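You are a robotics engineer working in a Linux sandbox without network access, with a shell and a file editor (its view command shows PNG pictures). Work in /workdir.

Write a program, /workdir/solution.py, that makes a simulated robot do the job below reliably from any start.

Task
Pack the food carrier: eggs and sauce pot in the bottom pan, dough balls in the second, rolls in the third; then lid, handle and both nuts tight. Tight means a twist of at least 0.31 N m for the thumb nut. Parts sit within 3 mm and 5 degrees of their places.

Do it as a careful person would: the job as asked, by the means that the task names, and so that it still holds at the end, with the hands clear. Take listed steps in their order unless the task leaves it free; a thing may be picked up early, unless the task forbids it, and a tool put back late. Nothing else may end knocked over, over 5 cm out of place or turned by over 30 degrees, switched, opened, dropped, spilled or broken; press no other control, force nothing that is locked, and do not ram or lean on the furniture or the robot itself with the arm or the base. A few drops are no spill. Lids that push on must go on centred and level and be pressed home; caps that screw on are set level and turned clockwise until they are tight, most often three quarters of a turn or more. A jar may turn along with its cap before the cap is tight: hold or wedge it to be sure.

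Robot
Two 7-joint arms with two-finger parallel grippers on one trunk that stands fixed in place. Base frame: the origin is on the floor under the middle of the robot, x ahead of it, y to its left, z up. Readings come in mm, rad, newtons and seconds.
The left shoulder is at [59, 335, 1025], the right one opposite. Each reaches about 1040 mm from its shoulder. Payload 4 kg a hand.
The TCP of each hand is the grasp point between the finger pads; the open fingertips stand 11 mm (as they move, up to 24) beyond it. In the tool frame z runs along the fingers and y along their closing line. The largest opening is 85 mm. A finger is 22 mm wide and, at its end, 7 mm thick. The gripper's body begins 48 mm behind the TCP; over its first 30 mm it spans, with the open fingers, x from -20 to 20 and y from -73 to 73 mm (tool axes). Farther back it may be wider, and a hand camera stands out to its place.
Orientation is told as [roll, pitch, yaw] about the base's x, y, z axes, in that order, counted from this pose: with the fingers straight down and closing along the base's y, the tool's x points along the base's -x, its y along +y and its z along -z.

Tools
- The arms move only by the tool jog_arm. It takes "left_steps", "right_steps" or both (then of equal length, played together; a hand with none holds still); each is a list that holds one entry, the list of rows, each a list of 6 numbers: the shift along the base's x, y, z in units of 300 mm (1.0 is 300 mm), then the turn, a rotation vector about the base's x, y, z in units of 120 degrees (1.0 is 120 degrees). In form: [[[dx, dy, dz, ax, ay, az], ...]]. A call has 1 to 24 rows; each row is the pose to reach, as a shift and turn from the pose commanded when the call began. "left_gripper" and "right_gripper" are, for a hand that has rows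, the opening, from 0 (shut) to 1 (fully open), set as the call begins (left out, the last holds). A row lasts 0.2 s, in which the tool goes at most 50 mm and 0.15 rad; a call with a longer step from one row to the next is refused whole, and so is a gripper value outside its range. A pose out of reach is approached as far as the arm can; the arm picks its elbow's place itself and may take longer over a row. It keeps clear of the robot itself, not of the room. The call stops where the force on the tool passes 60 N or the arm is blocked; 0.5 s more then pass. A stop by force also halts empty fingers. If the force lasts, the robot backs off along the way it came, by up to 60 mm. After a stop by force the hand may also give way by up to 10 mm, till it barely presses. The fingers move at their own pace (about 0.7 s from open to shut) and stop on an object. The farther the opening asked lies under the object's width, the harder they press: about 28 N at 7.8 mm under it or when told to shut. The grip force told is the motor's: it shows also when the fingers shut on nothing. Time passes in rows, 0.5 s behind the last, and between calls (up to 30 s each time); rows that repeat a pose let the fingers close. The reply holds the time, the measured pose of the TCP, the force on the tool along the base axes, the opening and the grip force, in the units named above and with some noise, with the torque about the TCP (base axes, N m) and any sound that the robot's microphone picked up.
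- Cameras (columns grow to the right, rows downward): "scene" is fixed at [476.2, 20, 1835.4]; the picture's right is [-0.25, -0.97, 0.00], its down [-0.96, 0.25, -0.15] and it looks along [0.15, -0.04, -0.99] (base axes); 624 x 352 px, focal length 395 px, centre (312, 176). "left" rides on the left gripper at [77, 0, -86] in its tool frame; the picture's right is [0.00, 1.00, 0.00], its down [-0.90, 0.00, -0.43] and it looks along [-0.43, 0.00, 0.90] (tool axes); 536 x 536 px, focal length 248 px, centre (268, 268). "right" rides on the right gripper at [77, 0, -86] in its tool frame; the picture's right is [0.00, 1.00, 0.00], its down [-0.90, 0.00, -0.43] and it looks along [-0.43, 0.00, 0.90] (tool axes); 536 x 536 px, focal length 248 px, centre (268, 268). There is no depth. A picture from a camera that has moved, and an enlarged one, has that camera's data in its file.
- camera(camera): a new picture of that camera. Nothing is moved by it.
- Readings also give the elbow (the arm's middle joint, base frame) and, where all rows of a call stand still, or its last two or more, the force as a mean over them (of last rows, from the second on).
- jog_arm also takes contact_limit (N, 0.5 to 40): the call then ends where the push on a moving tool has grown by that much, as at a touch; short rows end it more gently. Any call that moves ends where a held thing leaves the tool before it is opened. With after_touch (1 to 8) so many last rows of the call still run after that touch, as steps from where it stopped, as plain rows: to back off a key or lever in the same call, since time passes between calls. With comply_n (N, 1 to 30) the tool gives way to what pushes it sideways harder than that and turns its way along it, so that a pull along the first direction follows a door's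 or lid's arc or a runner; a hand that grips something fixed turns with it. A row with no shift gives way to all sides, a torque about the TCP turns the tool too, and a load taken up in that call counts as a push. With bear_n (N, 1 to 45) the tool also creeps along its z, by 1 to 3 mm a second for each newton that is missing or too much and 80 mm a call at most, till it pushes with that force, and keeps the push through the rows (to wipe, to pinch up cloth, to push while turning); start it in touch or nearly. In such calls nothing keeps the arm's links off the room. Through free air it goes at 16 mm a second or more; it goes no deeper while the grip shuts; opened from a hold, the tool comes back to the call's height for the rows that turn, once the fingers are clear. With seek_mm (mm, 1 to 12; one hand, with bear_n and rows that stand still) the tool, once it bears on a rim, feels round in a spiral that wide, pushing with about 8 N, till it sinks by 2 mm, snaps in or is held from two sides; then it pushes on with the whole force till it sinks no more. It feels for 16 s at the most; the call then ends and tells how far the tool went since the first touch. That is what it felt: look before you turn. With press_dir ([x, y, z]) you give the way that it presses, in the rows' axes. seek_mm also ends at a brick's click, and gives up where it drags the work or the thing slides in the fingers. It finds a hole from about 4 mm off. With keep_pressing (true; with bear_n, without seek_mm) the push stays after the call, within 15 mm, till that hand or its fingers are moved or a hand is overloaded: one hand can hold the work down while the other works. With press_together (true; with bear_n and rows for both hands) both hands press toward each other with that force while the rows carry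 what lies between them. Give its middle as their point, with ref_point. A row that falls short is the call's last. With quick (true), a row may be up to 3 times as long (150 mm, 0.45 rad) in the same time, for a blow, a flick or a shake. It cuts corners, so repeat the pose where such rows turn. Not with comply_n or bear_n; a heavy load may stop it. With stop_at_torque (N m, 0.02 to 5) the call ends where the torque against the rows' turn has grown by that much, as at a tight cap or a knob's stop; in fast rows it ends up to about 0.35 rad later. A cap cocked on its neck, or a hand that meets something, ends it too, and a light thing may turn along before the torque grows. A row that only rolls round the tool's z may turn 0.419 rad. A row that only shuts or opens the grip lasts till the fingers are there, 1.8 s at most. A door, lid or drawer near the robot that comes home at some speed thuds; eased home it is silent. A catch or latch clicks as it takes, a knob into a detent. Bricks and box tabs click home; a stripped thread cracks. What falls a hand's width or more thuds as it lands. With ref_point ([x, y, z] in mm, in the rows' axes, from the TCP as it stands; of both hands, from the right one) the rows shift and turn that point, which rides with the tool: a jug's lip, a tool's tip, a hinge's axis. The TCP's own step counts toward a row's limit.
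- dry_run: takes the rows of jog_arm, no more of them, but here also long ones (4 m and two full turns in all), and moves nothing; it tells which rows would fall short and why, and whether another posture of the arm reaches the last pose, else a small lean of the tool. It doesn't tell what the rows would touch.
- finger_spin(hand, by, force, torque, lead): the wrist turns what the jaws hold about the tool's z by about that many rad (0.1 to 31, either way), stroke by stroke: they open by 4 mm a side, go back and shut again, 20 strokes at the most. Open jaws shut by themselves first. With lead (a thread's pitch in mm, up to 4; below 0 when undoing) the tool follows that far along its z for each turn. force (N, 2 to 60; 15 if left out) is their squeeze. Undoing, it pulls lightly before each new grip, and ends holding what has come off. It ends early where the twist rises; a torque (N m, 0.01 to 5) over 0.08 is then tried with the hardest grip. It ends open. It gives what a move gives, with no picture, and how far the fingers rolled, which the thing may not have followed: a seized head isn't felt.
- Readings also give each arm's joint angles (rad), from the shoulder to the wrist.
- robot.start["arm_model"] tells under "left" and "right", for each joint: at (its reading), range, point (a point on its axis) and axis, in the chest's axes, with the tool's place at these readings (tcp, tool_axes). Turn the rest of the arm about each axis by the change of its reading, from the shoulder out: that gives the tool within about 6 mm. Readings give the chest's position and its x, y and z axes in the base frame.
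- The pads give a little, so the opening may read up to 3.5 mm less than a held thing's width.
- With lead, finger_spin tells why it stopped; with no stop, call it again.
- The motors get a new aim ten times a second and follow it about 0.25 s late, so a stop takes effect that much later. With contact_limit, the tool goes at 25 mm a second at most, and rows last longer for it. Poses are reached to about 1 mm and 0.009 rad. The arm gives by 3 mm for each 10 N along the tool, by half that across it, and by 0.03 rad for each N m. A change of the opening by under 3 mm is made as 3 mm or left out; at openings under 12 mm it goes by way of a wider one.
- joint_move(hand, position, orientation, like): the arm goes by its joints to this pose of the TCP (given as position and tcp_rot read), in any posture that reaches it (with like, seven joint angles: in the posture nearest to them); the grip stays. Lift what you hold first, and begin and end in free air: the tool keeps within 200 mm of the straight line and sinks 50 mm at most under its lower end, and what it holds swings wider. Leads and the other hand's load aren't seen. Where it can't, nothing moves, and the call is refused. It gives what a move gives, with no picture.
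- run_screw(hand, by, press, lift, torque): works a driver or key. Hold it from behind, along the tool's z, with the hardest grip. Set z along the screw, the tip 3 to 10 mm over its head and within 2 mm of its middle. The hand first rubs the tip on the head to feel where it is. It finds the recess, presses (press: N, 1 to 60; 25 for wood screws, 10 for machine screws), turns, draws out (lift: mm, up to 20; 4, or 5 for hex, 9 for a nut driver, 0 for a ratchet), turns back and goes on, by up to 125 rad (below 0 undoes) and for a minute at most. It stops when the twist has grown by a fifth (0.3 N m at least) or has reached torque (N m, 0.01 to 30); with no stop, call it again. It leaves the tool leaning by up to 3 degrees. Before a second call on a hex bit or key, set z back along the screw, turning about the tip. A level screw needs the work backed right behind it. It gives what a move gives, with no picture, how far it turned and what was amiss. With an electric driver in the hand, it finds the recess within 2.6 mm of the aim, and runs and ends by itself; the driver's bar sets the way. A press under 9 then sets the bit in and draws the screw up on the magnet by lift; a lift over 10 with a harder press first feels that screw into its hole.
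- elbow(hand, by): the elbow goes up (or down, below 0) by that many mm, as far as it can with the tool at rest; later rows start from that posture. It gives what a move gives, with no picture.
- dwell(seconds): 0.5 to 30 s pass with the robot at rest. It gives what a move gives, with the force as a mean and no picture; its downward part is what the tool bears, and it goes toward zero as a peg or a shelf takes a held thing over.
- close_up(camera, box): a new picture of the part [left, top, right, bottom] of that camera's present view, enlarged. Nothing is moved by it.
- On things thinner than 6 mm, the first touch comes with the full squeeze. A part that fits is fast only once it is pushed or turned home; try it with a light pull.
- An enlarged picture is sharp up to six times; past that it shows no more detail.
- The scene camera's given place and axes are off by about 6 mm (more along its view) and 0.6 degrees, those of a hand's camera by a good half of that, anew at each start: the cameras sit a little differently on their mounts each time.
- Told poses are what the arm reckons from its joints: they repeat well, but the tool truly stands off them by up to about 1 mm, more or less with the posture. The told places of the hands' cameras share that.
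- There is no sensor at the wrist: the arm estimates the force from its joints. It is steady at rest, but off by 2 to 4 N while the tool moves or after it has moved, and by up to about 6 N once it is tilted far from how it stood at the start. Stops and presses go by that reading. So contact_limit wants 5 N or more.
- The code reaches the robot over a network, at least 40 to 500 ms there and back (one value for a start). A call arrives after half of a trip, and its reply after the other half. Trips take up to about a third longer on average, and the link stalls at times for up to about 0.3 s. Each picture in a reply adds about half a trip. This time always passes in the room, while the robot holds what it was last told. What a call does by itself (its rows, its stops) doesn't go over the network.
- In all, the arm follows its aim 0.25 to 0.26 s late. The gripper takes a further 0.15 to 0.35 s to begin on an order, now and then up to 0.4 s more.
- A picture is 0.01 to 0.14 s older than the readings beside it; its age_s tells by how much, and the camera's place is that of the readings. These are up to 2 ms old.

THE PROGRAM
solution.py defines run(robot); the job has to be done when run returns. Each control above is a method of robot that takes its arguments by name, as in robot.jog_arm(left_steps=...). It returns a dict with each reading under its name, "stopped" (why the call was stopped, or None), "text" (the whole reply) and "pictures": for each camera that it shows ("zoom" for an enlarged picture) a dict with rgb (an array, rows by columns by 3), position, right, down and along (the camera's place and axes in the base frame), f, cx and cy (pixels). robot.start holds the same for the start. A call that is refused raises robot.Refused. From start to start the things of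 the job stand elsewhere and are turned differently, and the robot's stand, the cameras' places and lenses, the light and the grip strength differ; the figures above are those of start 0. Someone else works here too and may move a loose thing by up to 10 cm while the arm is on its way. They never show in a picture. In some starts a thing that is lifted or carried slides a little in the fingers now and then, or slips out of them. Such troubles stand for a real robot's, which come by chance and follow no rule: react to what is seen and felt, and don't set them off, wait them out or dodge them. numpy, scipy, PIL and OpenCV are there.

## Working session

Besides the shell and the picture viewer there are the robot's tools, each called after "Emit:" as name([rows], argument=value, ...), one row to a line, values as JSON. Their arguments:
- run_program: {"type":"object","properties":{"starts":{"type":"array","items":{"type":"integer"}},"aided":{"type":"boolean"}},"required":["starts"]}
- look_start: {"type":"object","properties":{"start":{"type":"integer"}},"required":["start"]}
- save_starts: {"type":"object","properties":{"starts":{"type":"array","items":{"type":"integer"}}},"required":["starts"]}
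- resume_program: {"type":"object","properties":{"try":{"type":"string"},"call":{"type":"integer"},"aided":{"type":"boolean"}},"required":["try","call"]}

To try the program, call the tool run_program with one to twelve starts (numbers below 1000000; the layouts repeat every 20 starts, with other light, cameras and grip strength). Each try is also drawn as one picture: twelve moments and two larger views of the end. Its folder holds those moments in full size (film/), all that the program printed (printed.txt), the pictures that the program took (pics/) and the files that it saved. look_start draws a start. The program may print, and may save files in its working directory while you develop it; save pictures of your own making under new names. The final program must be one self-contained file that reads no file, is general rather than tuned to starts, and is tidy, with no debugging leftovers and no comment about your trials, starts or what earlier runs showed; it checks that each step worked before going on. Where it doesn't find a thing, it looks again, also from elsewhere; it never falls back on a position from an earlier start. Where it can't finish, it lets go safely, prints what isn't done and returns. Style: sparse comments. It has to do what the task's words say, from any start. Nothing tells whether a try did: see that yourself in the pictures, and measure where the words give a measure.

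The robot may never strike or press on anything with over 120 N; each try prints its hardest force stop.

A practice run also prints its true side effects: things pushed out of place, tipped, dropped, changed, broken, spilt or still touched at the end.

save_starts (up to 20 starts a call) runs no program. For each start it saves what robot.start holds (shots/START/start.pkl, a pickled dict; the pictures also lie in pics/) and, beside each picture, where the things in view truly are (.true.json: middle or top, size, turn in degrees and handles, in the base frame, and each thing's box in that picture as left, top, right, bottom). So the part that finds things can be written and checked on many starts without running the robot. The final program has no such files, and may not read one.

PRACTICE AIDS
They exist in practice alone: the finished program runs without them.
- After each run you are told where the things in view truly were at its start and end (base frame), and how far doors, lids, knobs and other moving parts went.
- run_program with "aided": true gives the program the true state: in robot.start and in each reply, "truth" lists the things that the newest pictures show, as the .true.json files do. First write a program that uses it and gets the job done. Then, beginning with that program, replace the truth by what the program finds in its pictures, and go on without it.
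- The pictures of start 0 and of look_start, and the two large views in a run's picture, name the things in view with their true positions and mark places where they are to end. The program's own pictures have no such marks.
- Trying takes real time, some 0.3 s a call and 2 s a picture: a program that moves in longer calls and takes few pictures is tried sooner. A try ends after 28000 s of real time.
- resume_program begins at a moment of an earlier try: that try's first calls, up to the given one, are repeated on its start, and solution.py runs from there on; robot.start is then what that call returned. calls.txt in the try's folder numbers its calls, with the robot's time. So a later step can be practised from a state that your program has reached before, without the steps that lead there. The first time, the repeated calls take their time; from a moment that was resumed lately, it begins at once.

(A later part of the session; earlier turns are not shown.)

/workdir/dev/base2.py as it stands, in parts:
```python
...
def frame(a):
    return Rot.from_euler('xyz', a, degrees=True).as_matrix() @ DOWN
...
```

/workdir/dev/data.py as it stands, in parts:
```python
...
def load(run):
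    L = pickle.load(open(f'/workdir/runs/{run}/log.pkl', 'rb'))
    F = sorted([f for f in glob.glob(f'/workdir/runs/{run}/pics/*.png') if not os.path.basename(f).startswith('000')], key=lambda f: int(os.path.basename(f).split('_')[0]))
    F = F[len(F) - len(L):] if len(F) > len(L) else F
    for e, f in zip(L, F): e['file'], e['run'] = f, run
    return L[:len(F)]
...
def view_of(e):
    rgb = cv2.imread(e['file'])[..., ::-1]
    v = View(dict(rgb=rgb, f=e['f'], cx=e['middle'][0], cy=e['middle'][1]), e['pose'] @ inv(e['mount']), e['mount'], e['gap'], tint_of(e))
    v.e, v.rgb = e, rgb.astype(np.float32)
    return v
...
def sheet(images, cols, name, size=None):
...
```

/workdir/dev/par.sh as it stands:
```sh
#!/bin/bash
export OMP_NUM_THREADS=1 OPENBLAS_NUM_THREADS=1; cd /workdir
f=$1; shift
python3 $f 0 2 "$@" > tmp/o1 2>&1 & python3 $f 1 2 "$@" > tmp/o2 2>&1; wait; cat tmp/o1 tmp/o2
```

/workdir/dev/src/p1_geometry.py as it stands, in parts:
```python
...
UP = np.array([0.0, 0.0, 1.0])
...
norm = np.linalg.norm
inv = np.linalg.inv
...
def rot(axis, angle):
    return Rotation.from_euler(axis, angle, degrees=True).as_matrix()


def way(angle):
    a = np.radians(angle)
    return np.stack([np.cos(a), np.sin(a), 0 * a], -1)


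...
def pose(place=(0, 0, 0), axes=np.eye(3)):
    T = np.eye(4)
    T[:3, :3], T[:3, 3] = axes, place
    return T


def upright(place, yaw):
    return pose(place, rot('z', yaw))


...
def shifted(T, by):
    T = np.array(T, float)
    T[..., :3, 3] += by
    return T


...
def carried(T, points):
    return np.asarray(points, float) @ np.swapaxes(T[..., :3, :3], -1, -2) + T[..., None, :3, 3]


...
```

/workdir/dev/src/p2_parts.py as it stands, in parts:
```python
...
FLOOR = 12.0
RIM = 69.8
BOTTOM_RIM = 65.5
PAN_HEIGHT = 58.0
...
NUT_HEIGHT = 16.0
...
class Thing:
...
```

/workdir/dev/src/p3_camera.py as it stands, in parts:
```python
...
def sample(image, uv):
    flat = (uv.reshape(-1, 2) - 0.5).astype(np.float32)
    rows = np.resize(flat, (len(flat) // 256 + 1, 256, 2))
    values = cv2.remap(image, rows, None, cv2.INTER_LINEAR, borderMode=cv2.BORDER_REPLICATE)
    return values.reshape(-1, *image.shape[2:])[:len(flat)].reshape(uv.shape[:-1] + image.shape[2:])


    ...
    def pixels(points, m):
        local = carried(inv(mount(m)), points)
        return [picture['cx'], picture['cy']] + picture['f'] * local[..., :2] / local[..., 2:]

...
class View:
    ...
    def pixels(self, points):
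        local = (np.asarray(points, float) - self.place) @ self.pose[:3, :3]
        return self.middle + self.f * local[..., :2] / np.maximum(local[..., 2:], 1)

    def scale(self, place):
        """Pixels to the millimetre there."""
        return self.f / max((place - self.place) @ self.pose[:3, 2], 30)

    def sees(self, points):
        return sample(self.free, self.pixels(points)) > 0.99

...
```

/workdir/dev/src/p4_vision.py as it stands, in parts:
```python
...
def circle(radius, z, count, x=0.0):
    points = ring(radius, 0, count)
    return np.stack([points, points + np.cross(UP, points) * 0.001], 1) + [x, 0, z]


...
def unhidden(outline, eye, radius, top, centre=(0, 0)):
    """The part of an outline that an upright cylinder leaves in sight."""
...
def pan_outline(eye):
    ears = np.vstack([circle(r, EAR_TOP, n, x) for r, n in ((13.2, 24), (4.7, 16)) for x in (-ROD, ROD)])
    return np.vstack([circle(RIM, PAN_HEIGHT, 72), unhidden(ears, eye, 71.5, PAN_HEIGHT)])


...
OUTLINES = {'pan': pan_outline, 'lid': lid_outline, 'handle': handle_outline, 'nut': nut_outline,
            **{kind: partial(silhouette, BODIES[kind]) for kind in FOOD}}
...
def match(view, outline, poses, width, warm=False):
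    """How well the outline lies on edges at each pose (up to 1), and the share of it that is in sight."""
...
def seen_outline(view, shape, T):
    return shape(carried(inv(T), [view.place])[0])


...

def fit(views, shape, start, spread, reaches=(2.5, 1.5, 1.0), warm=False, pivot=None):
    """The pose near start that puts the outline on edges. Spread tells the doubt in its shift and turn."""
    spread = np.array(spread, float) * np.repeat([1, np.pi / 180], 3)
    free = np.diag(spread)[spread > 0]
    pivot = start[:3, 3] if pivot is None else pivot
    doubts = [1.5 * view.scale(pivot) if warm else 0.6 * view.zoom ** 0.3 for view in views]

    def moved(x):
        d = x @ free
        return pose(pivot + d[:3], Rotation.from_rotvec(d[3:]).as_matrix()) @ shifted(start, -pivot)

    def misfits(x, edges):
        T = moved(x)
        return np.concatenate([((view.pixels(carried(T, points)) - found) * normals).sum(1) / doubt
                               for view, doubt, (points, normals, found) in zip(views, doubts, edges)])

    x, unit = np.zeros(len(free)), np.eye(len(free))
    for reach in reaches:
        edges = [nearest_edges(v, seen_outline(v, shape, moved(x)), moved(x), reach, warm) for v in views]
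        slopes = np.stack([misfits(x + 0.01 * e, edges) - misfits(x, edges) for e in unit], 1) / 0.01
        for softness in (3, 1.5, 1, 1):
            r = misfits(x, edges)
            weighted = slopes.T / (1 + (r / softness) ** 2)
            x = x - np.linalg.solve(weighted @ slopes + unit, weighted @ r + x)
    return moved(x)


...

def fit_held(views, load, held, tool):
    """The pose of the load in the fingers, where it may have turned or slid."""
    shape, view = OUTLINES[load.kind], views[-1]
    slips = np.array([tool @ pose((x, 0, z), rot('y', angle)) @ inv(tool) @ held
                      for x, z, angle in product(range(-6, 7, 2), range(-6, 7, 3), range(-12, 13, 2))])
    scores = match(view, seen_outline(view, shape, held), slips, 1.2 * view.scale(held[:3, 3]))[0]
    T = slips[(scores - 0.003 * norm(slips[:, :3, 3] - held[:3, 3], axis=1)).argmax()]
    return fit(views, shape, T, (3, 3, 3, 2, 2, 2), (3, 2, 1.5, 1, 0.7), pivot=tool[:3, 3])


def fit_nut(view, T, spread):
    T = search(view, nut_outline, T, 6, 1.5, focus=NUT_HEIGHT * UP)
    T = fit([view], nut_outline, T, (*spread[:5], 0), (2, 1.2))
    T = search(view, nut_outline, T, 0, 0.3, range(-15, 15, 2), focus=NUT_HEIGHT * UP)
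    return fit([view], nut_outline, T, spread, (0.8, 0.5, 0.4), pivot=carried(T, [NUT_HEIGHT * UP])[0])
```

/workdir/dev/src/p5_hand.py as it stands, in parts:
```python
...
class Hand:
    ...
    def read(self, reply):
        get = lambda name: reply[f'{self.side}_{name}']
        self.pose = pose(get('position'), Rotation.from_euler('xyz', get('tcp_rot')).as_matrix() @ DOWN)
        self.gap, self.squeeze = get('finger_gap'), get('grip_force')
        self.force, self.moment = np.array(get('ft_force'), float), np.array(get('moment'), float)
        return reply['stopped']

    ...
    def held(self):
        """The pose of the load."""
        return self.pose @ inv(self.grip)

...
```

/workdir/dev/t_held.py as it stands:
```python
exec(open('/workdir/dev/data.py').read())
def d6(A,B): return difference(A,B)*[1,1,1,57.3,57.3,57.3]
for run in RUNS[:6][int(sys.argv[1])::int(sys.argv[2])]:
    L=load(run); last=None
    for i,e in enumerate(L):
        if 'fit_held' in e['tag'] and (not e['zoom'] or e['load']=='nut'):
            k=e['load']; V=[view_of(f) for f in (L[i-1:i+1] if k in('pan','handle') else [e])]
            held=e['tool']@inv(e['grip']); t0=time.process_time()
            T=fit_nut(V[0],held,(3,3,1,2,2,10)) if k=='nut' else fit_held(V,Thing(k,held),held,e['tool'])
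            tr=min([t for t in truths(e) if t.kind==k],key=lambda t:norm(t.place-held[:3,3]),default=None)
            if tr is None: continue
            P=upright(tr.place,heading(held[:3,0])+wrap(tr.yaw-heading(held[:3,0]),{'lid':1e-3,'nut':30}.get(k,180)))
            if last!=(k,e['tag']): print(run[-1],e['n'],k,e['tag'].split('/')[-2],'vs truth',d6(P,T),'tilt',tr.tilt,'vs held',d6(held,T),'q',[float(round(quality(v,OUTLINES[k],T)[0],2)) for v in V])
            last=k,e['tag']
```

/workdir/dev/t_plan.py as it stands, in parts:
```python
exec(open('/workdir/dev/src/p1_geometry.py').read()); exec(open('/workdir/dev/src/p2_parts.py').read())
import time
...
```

View /workdir/tmp/a.png

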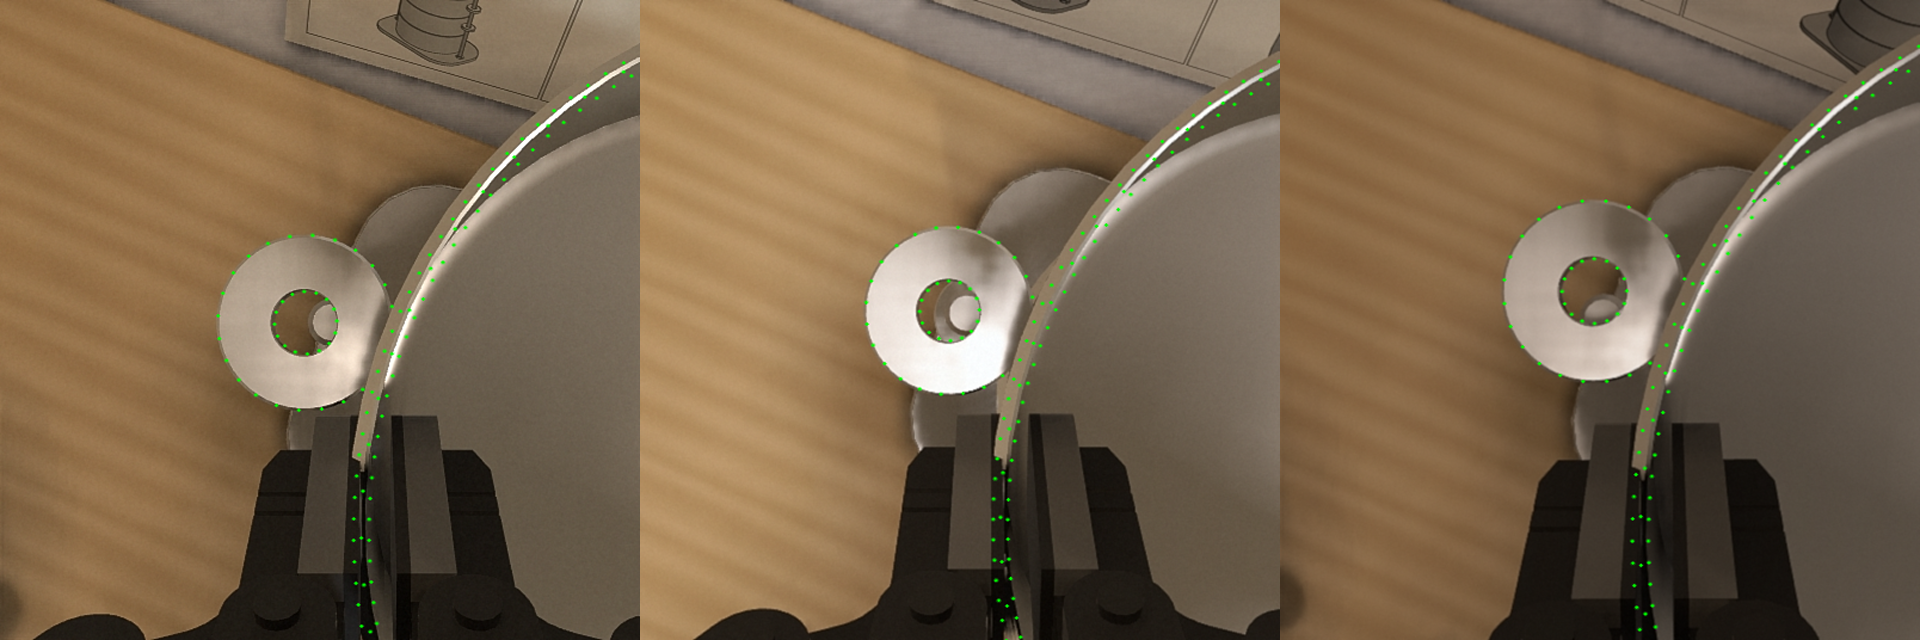

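```bash
cd /workdir; python3 - <<'E'
s=open('dev/src/p4_vision.py').read()
s=s.replace('''    return np.vstack([circle(RIM, PAN_HEIGHT, 72), unhidden(ears, eye, 71.5, PAN_HEIGHT)])
''','''    parts = [circle(RIM, PAN_HEIGHT, 72), unhidden(ears, eye, 71.5, PAN_HEIGHT)]
    if eye[2] < PAN_HEIGHT + 120:
        floor = circle(67.8, 7, 72)
        crossing = floor[:, 0] + (eye - floor[:, 0]) * (PAN_HEIGHT - 7) / (eye[2] - 7)
        parts += [circle(RIM - 1.7, PAN_HEIGHT, 72), floor[norm(crossing[:, :2], axis=1) < 64]]
    return np.vstack(parts)
''')
s=s.replace("warm=False, pivot=None):","warm=False, frame=None):")
s=s.replace('''Spread tells the doubt in its shift and turn."""''','''Spread: the doubt in shift and turn, in frame."""''')
s=s.replace('''    pivot = start[:3, 3] if pivot is None else pivot
    doubts = [1.5 * view.scale(pivot) if''','''    frame = pose(start[:3, 3]) if frame is None else frame
    local = inv(frame) @ start
    doubts = [1.5 * view.scale(start[:3, 3]) if''')
s=s.replace("return pose(pivot + d[:3], Rotation.from_rotvec(d[3:]).as_matrix()) @ shifted(start, -pivot)","return frame @ pose(d[:3], Rotation.from_rotvec(d[3:]).as_matrix()) @ local")
s=s.replace("pivot=carried(T, [NUT_HEIGHT * UP])[0])","frame=T @ pose(NUT_HEIGHT * UP))")
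a=s.index('def fit_held'); b=s.index('def fit_nut')
s=s[:a]+'''def fit_held(views, kind, held, tool):
    """The pose of the load in the fingers, where it may have turned or slid."""
    shape, view = OUTLINES[kind], views[-1]
    moves = np.array(list(product(range(-6, 7, 2), range(-6, 7, 3), range(-12, 13, 2))))
    slips = np.array([tool @ pose((x, 0, z), rot('y', angle)) @ inv(tool) @ held for x, z, angle in moves])
    scores = match(view, seen_outline(view, shape, held), slips, 1.2 * view.scale(held[:3, 3]))[0]
    starts = [slips[(scores - 0.004 * norm(moves, axis=1)).argmax()]]
    starts += [upright(tool[:3, 3], turn) @ shifted(held, -tool[:3, 3]) for turn in (-1, 0, 1)]
    fits = [fit(views, shape, T, (3, 0.4, 3, 1, 2, 1.5), (2.5, 1.5, 1, 0.7), frame=tool) for T in starts]
    scores = [np.mean([match(v, seen_outline(v, shape, T), T, v.zoom ** 0.5)[0] for v in views]) for T in fits]
    return max(scores), fits[np.argmax(scores)]


'''+s[b:]
open('dev/src/p4_vision.py','w').write(s)
s=open('dev/src/p2_parts.py').read().replace("RIM = 69.8","RIM = 70.1"); open('dev/src/p2_parts.py','w').write(s)
t=open('dev/t_held.py').read().replace("fit_held(V,Thing(k,held),held,e['tool'])","fit_held(V,k,held,e['tool'])[1]").replace("        if 'fit_held' in e['tag'] and","        if 'fit_held' in e['tag'] and e['load'] in sys.argv[3:] and"); open('dev/t_held.py','w').write(t)
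E
dev/par.sh dev/t_held.py pan
```

```text
1 79 pan line_up vs truth [-0.47  0.16  0.03  0.5  -1.64 -1.31] tilt 1 vs held [ 1.48  2.06 -0.01  0.46 -1.33  0.68] q [0.73, 0.76]
1 97 pan thread_on vs truth [ 0.76 -0.29 -0.19  0.16  0.03 -0.07] tilt 0 vs held [ 0.91 -0.29  0.07 -0.05 -0.03  0.18] q [0.79, 0.8]
1 176 pan line_up vs truth [ 0.02 -0.24  0.08  0.38 -2.05 -0.55] tilt 1 vs held [ 2.13  2.34  1.08  0.44 -1.82  0.41] q [0.72, 0.76]
1 194 pan thread_on vs truth [ 0.65 -0.34 -0.44 -0.16 -0.26  0.17] tilt 1 vs held [ 1.03  0.37  0.15  0.17 -0.13  0.57] q [0.74, 0.81]
5 82 pan line_up vs truth [-0.17 -0.21 -0.32 -0.04 -1.61 -1.09] tilt 1 vs held [ 1.58  1.82  0.48 -0.26 -1.37  0.19] q [0.71, 0.72]
5 100 pan thread_on vs truth [ 0.87  0.28 -0.41 -0.4   0.06  0.16] tilt 1 vs held [ 1.37 -0.08 -0.41 -0.41  0.07  0.03] q [0.75, 0.76]
5 180 pan line_up vs truth [-0.2  -0.1  -0.38 -0.29 -1.68 -0.81] tilt 1 vs held [ 1.75  2.04  0.37 -0.12 -1.59  0.22] q [0.71, 0.73]
5 198 pan thread_on vs truth [ 1.5   0.49 -1.07  0.61  0.04  0.71] tilt 1 vs held [ 1.6   1.09  0.03  0.46 -0.3   0.51] q [0.76, 0.76]
2 77 pan line_up vs truth [0.6  0.8  0.58 0.96 1.16 0.61] tilt 1 vs held [ 2.96  2.82  0.43  0.99  0.77 -0.25] q [0.78, 0.81]
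2 95 pan thread_on vs truth [ 0.75  0.57  0.77  0.32 -0.52 -0.03] tilt 1 vs held [ 1.34  0.94  1.27  0.39 -0.42  0.04] q [0.75, 0.79]
2 174 pan line_up vs truth [-0.16  0.58  1.45  0.22 -1.23 -0.64] tilt 0 vs held [ 1.9   2.24  1.87  0.12 -1.26 -0.49] q [0.72, 0.75]
2 192 pan thread_on vs truth [ 0.13  0.74 -0.13  0.88  1.23  0.58] tilt 1 vs held [0.52 1.3  0.37 0.94 1.38 0.91] q [0.8, 0.76]
4 81 pan line_up vs truth [ 1.08 -1.01  0.62  0.59 -2.24 -0.95] tilt 1 vs held [ 1.88  1.92  1.3   0.46 -2.03  1.26] q [0.7, 0.74]
4 99 pan thread_on vs truth [ 0.06 -0.55 -0.32  1.09  0.61  0.51] tilt 1 vs held [ 0.42 -0.25  0.04  1.12  0.82  0.43] q [0.76, 0.79]
4 179 pan line_up vs truth [-0.32 -0.33  0.21  0.52 -1.99 -0.84] tilt 0 vs held [ 1.86  1.7   1.85 -0.01 -2.    0.85] q [0.7, 0.74]
4 197 pan thread_on vs truth [ 0.29  0.08 -0.38  0.95  0.44  0.35] tilt 1 vs held [-0.29 -0.28  0.43  0.98  0.33  0.24] q [0.76, 0.75]
6 81 pan line_up vs truth [-0.62  0.27  0.33  1.38  0.14 -1.02] tilt 0 vs held [ 1.2   2.64  1.06  1.22 -0.17  0.25] q [0.85, 0.82]
6 99 pan thread_on vs truth [ 0.02  0.25 -0.44  0.12 -0.66 -1.41] tilt 1 vs held [ 0.12  0.3   0.28  0.34 -0.82 -1.16] q [0.92, 0.85]
6 193 pan line_up vs truth [ 0.44  0.62  0.04  0.53 -0.01 -0.61] tilt 1 vs held [ 0.9   2.77  0.73  0.71 -0.18  0.1 ] q [0.9, 0.83]
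6 211 pan thread_on vs truth [ 0.51  0.98 -0.61  0.5  -1.24 -1.45] tilt 1 vs held [ 0.86  0.76 -0.71  0.59 -1.19 -1.08] q [0.92, 0.86]
```

```bash
cd /workdir; cat > tmp/a.py <<'E'
exec(open('/workdir/dev/data.py').read())
ims=[]
for run,n in (('018_start4',81),('018_start6',211),('018_start2',192),('018_start5',180)):
    L=load(run); i=[i for i,e in enumerate(L) if e['n']==n][0]; e=L[i]
    V=[view_of(f) for f in L[i-1:i+1]]; held=e['tool']@inv(e['grip'])
    T=fit_held(V,'pan',held,e['tool'])[1]
    for v in V:
      for z,r0 in ((58,70),(7,67.8))[:1 if v.zoom>1 else 2]:
        rs=np.arange(r0+4,r0-4.01,-.1); a=np.arange(0,360,.2)
        P=way(a)[None]*rs[:,None,None]+z*UP; P=carried(T,P.reshape(-1,3)).reshape(P.shape)
        im=sample(v.rgb,v.pixels(P))*v.sees(P)[...,None]; im[40,::12]=(0,255,0); im[0]=(255,0,0)
        ims.append(im)
sheet(ims,1,'a.png')
E
python3 tmp/a.py
```

```text
(no output)
```

View /workdir/tmp/a.png

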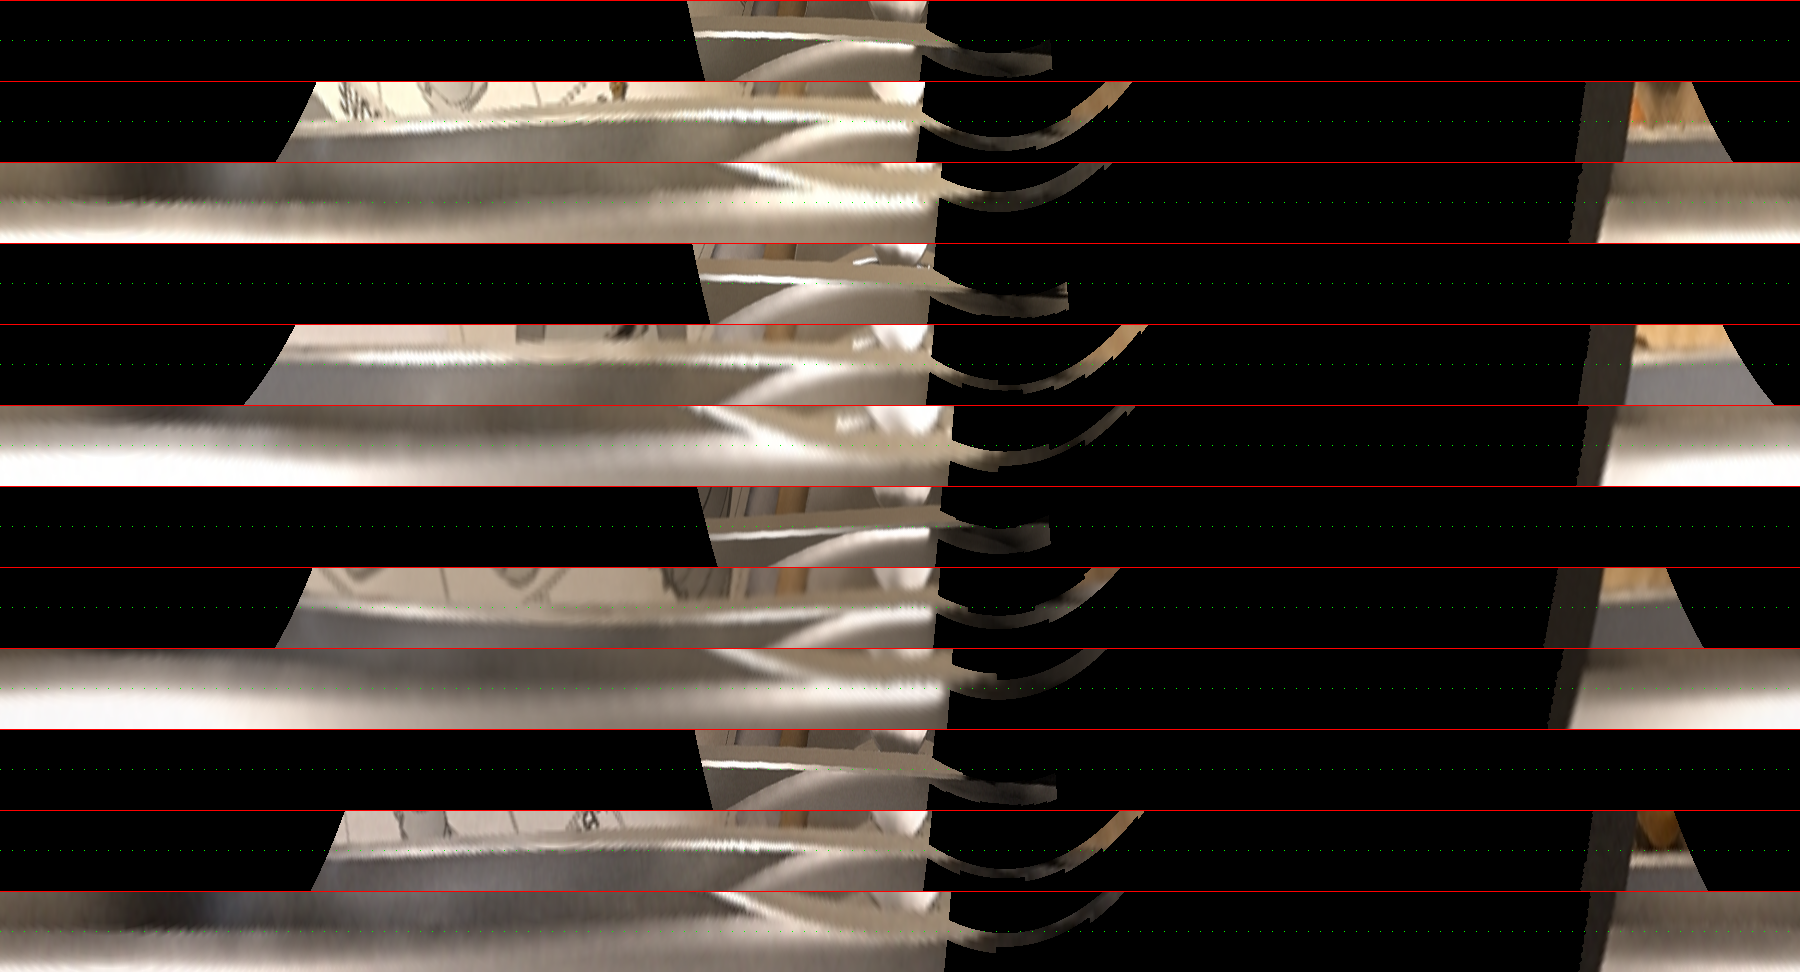

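```bash
cd /workdir/dev; ls src; wc -l src/*; cat build.sh; cat src/p1_geometry.py src/p2_parts.py src/p3_camera.py
```

```text
d_log.py
p1_geometry.py
p2_parts.py
p3_camera.py
p4_vision.py
p5_hand.py
p6_job.py
t4_truth.py
   81 src/d_log.py
   97 src/p1_geometry.py
  122 src/p2_parts.py
  133 src/p3_camera.py
  386 src/p4_vision.py
  131 src/p5_hand.py
  547 src/p6_job.py
   92 src/t4_truth.py
 1589 total
#!/bin/bash
# usage: build.sh truth|dev|final
cd /workdir/dev/src
case $1 in
truth) cat p1_*.py p2_*.py p3_*.py t4_truth.py p5_*.py p6_*.py d_log.py;;
dev) cat p1_*.py p2_*.py p3_*.py p4_*.py p5_*.py p6_*.py d_log.py;;
final) cat p1_*.py p2_*.py p3_*.py p4_*.py p5_*.py p6_*.py;;
esac > /workdir/solution.py
python3 -m py_compile /workdir/solution.py && wc -l /workdir/solution.py
"""Packs a three-tier food carrier with two arms. Lengths in mm, angles in degrees."""
from functools import partial
from itertools import product, repeat

import cv2
import numpy as np
from scipy.optimize import least_squares
from scipy.spatial.transform import Rotation

# ---------------------------------------------------------------- geometry

UP = np.array([0.0, 0.0, 1.0])
DOWN = np.diag([-1.0, 1.0, -1.0])
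norm = np.linalg.norm
inv = np.linalg.inv


class Trouble(Exception):
    """A step did not work out."""


def rot(axis, angle):
    return Rotation.from_euler(axis, angle, degrees=True).as_matrix()


def way(angle):
    a = np.radians(angle)
    return np.stack([np.cos(a), np.sin(a), 0 * a], -1)


def heading(v):
    return np.degrees(np.arctan2(v[1], v[0]))


def wrap(angle, period=360):
    return (angle + period / 2) % period - period / 2


def pose(place=(0, 0, 0), axes=np.eye(3)):
    T = np.eye(4)
    T[:3, :3], T[:3, 3] = axes, place
    return T


def upright(place, yaw):
    return pose(place, rot('z', yaw))


def aim(yaw, pitch, roll=0):
    """Tool axes of a hand that leans by pitch toward yaw."""
    return rot('z', yaw) @ rot('x', roll) @ rot('y', pitch) @ DOWN


def shifted(T, by):
    T = np.array(T, float)
    T[..., :3, 3] += by
    return T


def at_height(T, z):
    return shifted(T, (z - T[2, 3]) * UP)


def carried(T, points):
    return np.asarray(points, float) @ np.swapaxes(T[..., :3, :3], -1, -2) + T[..., None, :3, 3]


def between(A, B, share):
    turn = Rotation.from_matrix(B[:3, :3] @ A[:3, :3].T).as_rotvec()
    return pose(A[:3, 3] + share * (B[:3, 3] - A[:3, 3]),
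                Rotation.from_rotvec(share * turn).as_matrix() @ A[:3, :3])


def difference(A, B):
    """Shift and rotation vector (rad) that take pose A to pose B."""
    return np.r_[B[:3, 3] - A[:3, 3], Rotation.from_matrix(B[:3, :3] @ A[:3, :3].T).as_rotvec()]


def divided(poses, step):
    """The poses after the first, with steps short enough for a row."""
    out = []
    for A, B in zip(poses, poses[1:]):
        d = difference(A, B)
        count = int(max(1, np.ceil(norm(d[:3]) / step), np.ceil(norm(d[3:]) / 0.14)))
        out += [between(A, B, (i + 1) / count) for i in range(count)]
    return out


def ring(radius, z, count=48, centre=(0, 0)):
    return way(np.arange(count) * 360 / count) * radius + [centre[0], centre[1], z]


def line(a, b, step):
    a, b = np.asarray(a, float), np.asarray(b, float)
    return np.linspace(a, b, int(norm(b - a) / step) + 2)


# ---------------------------------------------------------------- the parts
# A part's frame has its origin under its middle and x along its ears, bar or length.

ROD = 83.0
ROD_TIP = 221.5
FLOOR = 12.0
RIM = 70.1
BOTTOM_RIM = 65.5
PAN_HEIGHT = 58.0
NEST = 4.8
EAR_TOP = 40.0
LID_RIM = 71.3
LID_LIP = 6.0
LID_TOP = 8.5
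BAR_TOP = 26.0
TUBE = 61.5
NUT_HEIGHT = 16.0
PITCH = 1.25


def rim_height(tier):
    return BOTTOM_RIM + tier * (PAN_HEIGHT - NEST)


def floor_height(tier):
    return rim_height(tier) - PAN_HEIGHT + 4 if tier else FLOOR


LID_SEAT = rim_height(2) - LID_LIP
HANDLE_SEAT = LID_SEAT + LID_TOP
NUT_SEAT = HANDLE_SEAT + BAR_TOP

# Half length, half width and height.
FOOD = {'egg': (27.5, 21, 42), 'pot': (21, 21, 39), 'ball': (22, 22, 40), 'roll': (35.5, 27, 40)}

# Rounded prisms: middle along x, half length of the spine, radius, top, rounding of the top.
SOLIDS = {
    'egg': [(0, 6.5, 21, 42, 20)],
    'pot': [(0, 0, 21, 39, 0)],
    'ball': [(0, 0, 22, 40, 19)],
    'roll': [(0, 8.5, 27, 40, 15)],
    'nut': [(0, 0, 15, 16, 0)],
    'lid': [(0, 0, 71, 9, 0), (0, 0, 12, 28, 0)],
    'handle': [(0, 85, 17, 26, 0), (0, 42, 7, 70, 0)],
    'pan': [(-ROD, 0, 13.5, 40, 0), (ROD, 0, 13.5, 40, 0)],
    'carrier': [(0, 26, 72, 6, 0), (-ROD, 0, 4, ROD_TIP, 0), (ROD, 0, 4, ROD_TIP, 0)],
}
WALLS = {'pan': PAN_HEIGHT, 'carrier': BOTTOM_RIM}


class Thing:
    def __init__(self, kind, T):
        self.kind, self.pose = kind, T
        self.packed = self.lost = False

    @property
    def place(self):
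        return self.pose[:3, 3]

    @property
    def yaw(self):
        return heading(self.pose[:3, 0])

    @property
    def height(self):
        return max([s[3] for s in SOLIDS[self.kind]] + [WALLS.get(self.kind, 0)])

    def distance(self, points):
        """Signed distance of points from the thing and from all that lies under it."""
        local = (points - self.place) @ rot('z', self.yaw)
        x, y, z = local[..., 0], local[..., 1], local[..., 2]
        parts = [(np.hypot(np.maximum(abs(x - mid) - half, 0), y) - radius, z - top, rounding)
                 for mid, half, radius, top, rounding in SOLIDS[self.kind]]
        if self.kind in WALLS:
            parts.append((abs(np.hypot(x, y) - 69.5) - 1.5, z - WALLS[self.kind], 0))
        return np.min([np.hypot(np.maximum(a + r, 0), np.maximum(b + r, 0))
                       + np.minimum(np.maximum(a, b) + r, 0) - r for a, b, r in parts], 0)

    def hull(self):
        """Points round the thing, in its own frame."""
        points = [ring(70, z, 36) for z in (0, PAN_HEIGHT) if self.kind in WALLS]
        for mid, half, radius, top, _ in SOLIDS[self.kind]:
            points += [ring(radius, z, 16, (mid + x, 0)) for z in (0, top) for x in (-half, 0, half)]
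        return np.vstack(points)


def clearance(points, things):
    """Least distance from the things, for each set of points."""
    least = np.full(points.shape[:-2], 60.0)
    low, high = points.reshape(-1, 3).min(0), points.reshape(-1, 3).max(0)
    for thing in things:
        if norm((thing.place - np.clip(thing.place, low, high))[:2]) < 160:
            least = np.minimum(least, thing.distance(points).min(-1))
    return least


# ---------------------------------------------------------------- the gripper

def fingertip(gap):
    """How far the fingertips stand beyond the TCP."""
    return np.sqrt(57.5 ** 2 - (gap / 2 - 5.7) ** 2) - 32.8


def finger_slabs(gap):
    """One side of the gripper as slabs: half thickness in x, outline in y and z."""
    h, t = gap / 2, fingertip(gap)
    return [(11, [(h, t - 48), (h, t), (h + 7.5, t), (h + 13.3, t - 13), (h + 13.3, t - 39)]),
            (11, [(h + 13.3, t - 39), (h + 31, t - 48), (h + 31, t - 60), (62 + gap / 7, -88), (0, -95), (0, -48)]),
            (19, [(h, t - 48), (h + 14, t - 48), (30, -90), (5, -90)])]


def hand_points(gap):
    points = np.vstack([line((x, *a), (x, *b), step)
                        for (half, outline), step in zip(finger_slabs(gap), (7, 7, 20)) for x in (-half, half)
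                        for a, b in zip(outline[:4], outline[1:5])])
    points = np.unique(points.round(3), axis=0)
    body = [ring(48, z, 18) for z in (-110, -150, -190, -230)]
    camera = [(x, y, z) for x in (60, 94) for y in (-17, 0, 17) for z in (-76, -100)]
    bar = [(77, y, z) for y in range(-48, 49, 16) for z in (-148, -178)]
    return np.vstack([points, points * [1, -1, 1], *body, camera, bar])


# ---------------------------------------------------------------- the hand cameras

CAMERA = pose((76.8, 0, -85.85), rot('y', -25.5) @ rot('z', 90))
FOCAL, MIDDLE = 248.2, 268.0
CONTRAST = np.float32([1, 3, 1.5])

# Edges of one half of the open gripper in the tool frame, dark on the right as the camera sees them.
OUTLINE = np.array([
    [10.61, -49.13, 9.27, 10.18, -42.75, 9.74], [9.57, -42.67, 11.7, -7.93, -42.49, 11.09],
    [-10.22, -42.59, 8.79, -10.47, -42.61, -24.17], [17.14, -31.02, -46.59, 17.34, -21.15, -58.11],
    [10.64, -14.98, -47.84, 10.58, -8.22, -47.82], [10.52, -6.38, -48.19, 10.54, -1.56, -49.5],
    [7.58, -55.82, -22.22, 7.53, -55.76, -10.39], [7.61, -66.14, -32.56, 7.61, -60.98, -30.67]])


def sample(image, uv):
    flat = (uv.reshape(-1, 2) - 0.5).astype(np.float32)
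    rows = np.resize(flat, (len(flat) // 256 + 1, 256, 2))
    values = cv2.remap(image, rows, None, cv2.INTER_LINEAR, borderMode=cv2.BORDER_REPLICATE)
    return values.reshape(-1, *image.shape[2:])[:len(flat)].reshape(uv.shape[:-1] + image.shape[2:])


def blur(image, sigma):
    return cv2.GaussianBlur(image, (0, 0), sigma)


def across(a, b):
    """Unit normals of the picture's lines from a to b."""
    d = b - a
    return np.stack([d[..., 1], -d[..., 0]], -1) / np.maximum(norm(d, axis=-1), 1e-9)[..., None]


def peak(profiles, offsets):
    i = np.clip(profiles.argmax(1), 1, len(offsets) - 2)
    a, b, c = (profiles[np.arange(len(i)), i + k] for k in (-1, 0, 1))
    fine = np.clip(0.5 * (a - c) / np.minimum(a - 2 * b + c, -1e-9), -1, 1)
    return offsets[i] + fine * (offsets[1] - offsets[0]), b


def camera_mount(picture):
    """Where the camera truly sits on the hand, from its picture of the open gripper."""
    half = np.vstack([np.linspace(e[:3], e[3:], 6) for e in OUTLINE])
    along = np.repeat(OUTLINE[:, 3:] - OUTLINE[:, :3], 6, 0) * 0.01
    points = np.vstack([half, half * [1, -1, 1]])
    ahead = points + np.vstack([along, along * [-1, 1, -1]])
    grey = blur(picture['rgb'].astype(np.float32).mean(2), 0.6)

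    def mount(m):
        return pose(CAMERA[:3, 3] + m[:3] + [0.2, 0, -0.15], CAMERA[:3, :3] @ Rotation.from_rotvec(m[3:6]).as_matrix())

    def pixels(points, m):
        local = carried(inv(mount(m)), points)
        return [picture['cx'], picture['cy']] + picture['f'] * local[..., :2] / local[..., 2:]

    m = np.zeros(7)
    normals = across(pixels(points, m), pixels(ahead, m))
    shifts = np.stack(np.meshgrid(*[np.arange(-13, 13.1, 1)] * 3), -1).reshape(-1, 3)
    uv, soft = pixels(points - shifts[:, None], m), blur(np.log(grey + 20), 1.5)
    contrast = sample(soft, uv + 2.5 * normals) - sample(soft, uv - 2.5 * normals)
    m[:3] = shifts[np.clip(contrast, -0.5, 0.8).mean(1).argmax()]
    for reach in (4, 3, 2, 1.5, 1.5):
        uv = pixels(points, m)
        normals = across(uv, pixels(ahead, m))
        offsets = np.arange(-reach, reach + 0.01, 0.25)
        scan = uv[:, None] + normals[:, None] * offsets[:, None]
        side = across(0 * normals, normals)[:, None]
        slope = np.mean([sample(grey, scan + k * side + normals[:, None] / 2)
                         - sample(grey, scan + k * side - normals[:, None] / 2) for k in (-1, 0, 1)], 0)
        offset, strength = peak(slope, offsets)
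        edges = uv + normals * offset[:, None]

        def misfit(m):
            r = (((pixels(points, m) - edges) * normals).sum(1) + m[6]) * (strength > 10) / 0.3
            return np.r_[np.sign(r) * np.sqrt(0.6 * np.log1p(r * r / 0.6)), m / [3, 3, 3, 0.005, 0.005, 0.005, 0.3]]

        m = least_squares(misfit, m, x_scale=[1, 1, 1, 0.01, 0.01, 0.01, 1], max_nfev=15).x
    return mount(m)


class View:
    """A picture, the camera's pose for it, and which of its pixels the gripper leaves free."""

    def __init__(self, picture, tool, mount, gap, tint):
        self.pose = tool @ mount
        self.f, self.middle = picture['f'], np.array([picture['cx'], picture['cy']])
        self.zoom = self.f / FOCAL
        red, green, blue = np.log(blur(picture['rgb'].astype(np.float32), 0.7) + 8).transpose(2, 0, 1)
        # Lightness, redness and yellowness.
        self.tones = np.dstack([green, red - green, green - blue])
        self.tint = tint
        self.fields = {}
        free = np.ones(green.shape, np.uint8)
        for half, outline in finger_slabs(gap):
            for side in (-1, 1):
                corners = [(x, side * y, z) for x in (-half, half) for y, z in outline]
                cv2.fillConvexPoly(free, cv2.convexHull(self.pixels(carried(tool, corners)).astype(np.int32)), 0)
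        size = int(5 * self.zoom ** 0.5) | 1
        self.free = cv2.erode(free, np.ones((size, size)), borderType=cv2.BORDER_CONSTANT,
                              borderValue=0).astype(np.float32)

    @property
    def place(self):
        return self.pose[:3, 3]

    def pixels(self, points):
        local = (np.asarray(points, float) - self.place) @ self.pose[:3, :3]
        return self.middle + self.f * local[..., :2] / np.maximum(local[..., 2:], 1)

    def scale(self, place):
        """Pixels to the millimetre there."""
        return self.f / max((place - self.place) @ self.pose[:3, 2], 30)

    def sees(self, points):
        return sample(self.free, self.pixels(points)) > 0.99

    def colour(self, points):
        """Redness and yellowness, counted from the board's."""
        return sample(self.tones, self.pixels(points))[..., 1:] - self.tint

    def field(self, warm, width):
        """Edge directions, of up to unit length: of falling redness, or (doubled) of any change."""
        key = warm, max(round(2 * np.log2(width)), 0)
        if key not in self.fields:
            width = 2 ** (key[1] / 2)
            gy, gx = (g * width * CONTRAST for g in np.gradient(blur(self.tones, 0.7 * width), axis=(0, 1)))
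            if warm:
                field = -np.dstack([gx[..., 1], gy[..., 1]]) / np.sqrt(gx ** 2 + gy ** 2 + 0.03 ** 2)[..., 1:2]
            else:
                xx, yy, xy = (blur(t.sum(2), 0.5 * width) for t in (gx * gx, gy * gy, gx * gy))
                field = np.dstack([xx - yy, 2 * xy]) / (xx + yy + 0.035 ** 2)[..., None]
            self.fields[key] = np.dstack([field * self.free[..., None], self.free]).astype(np.float32)
        return self.fields[key]
```

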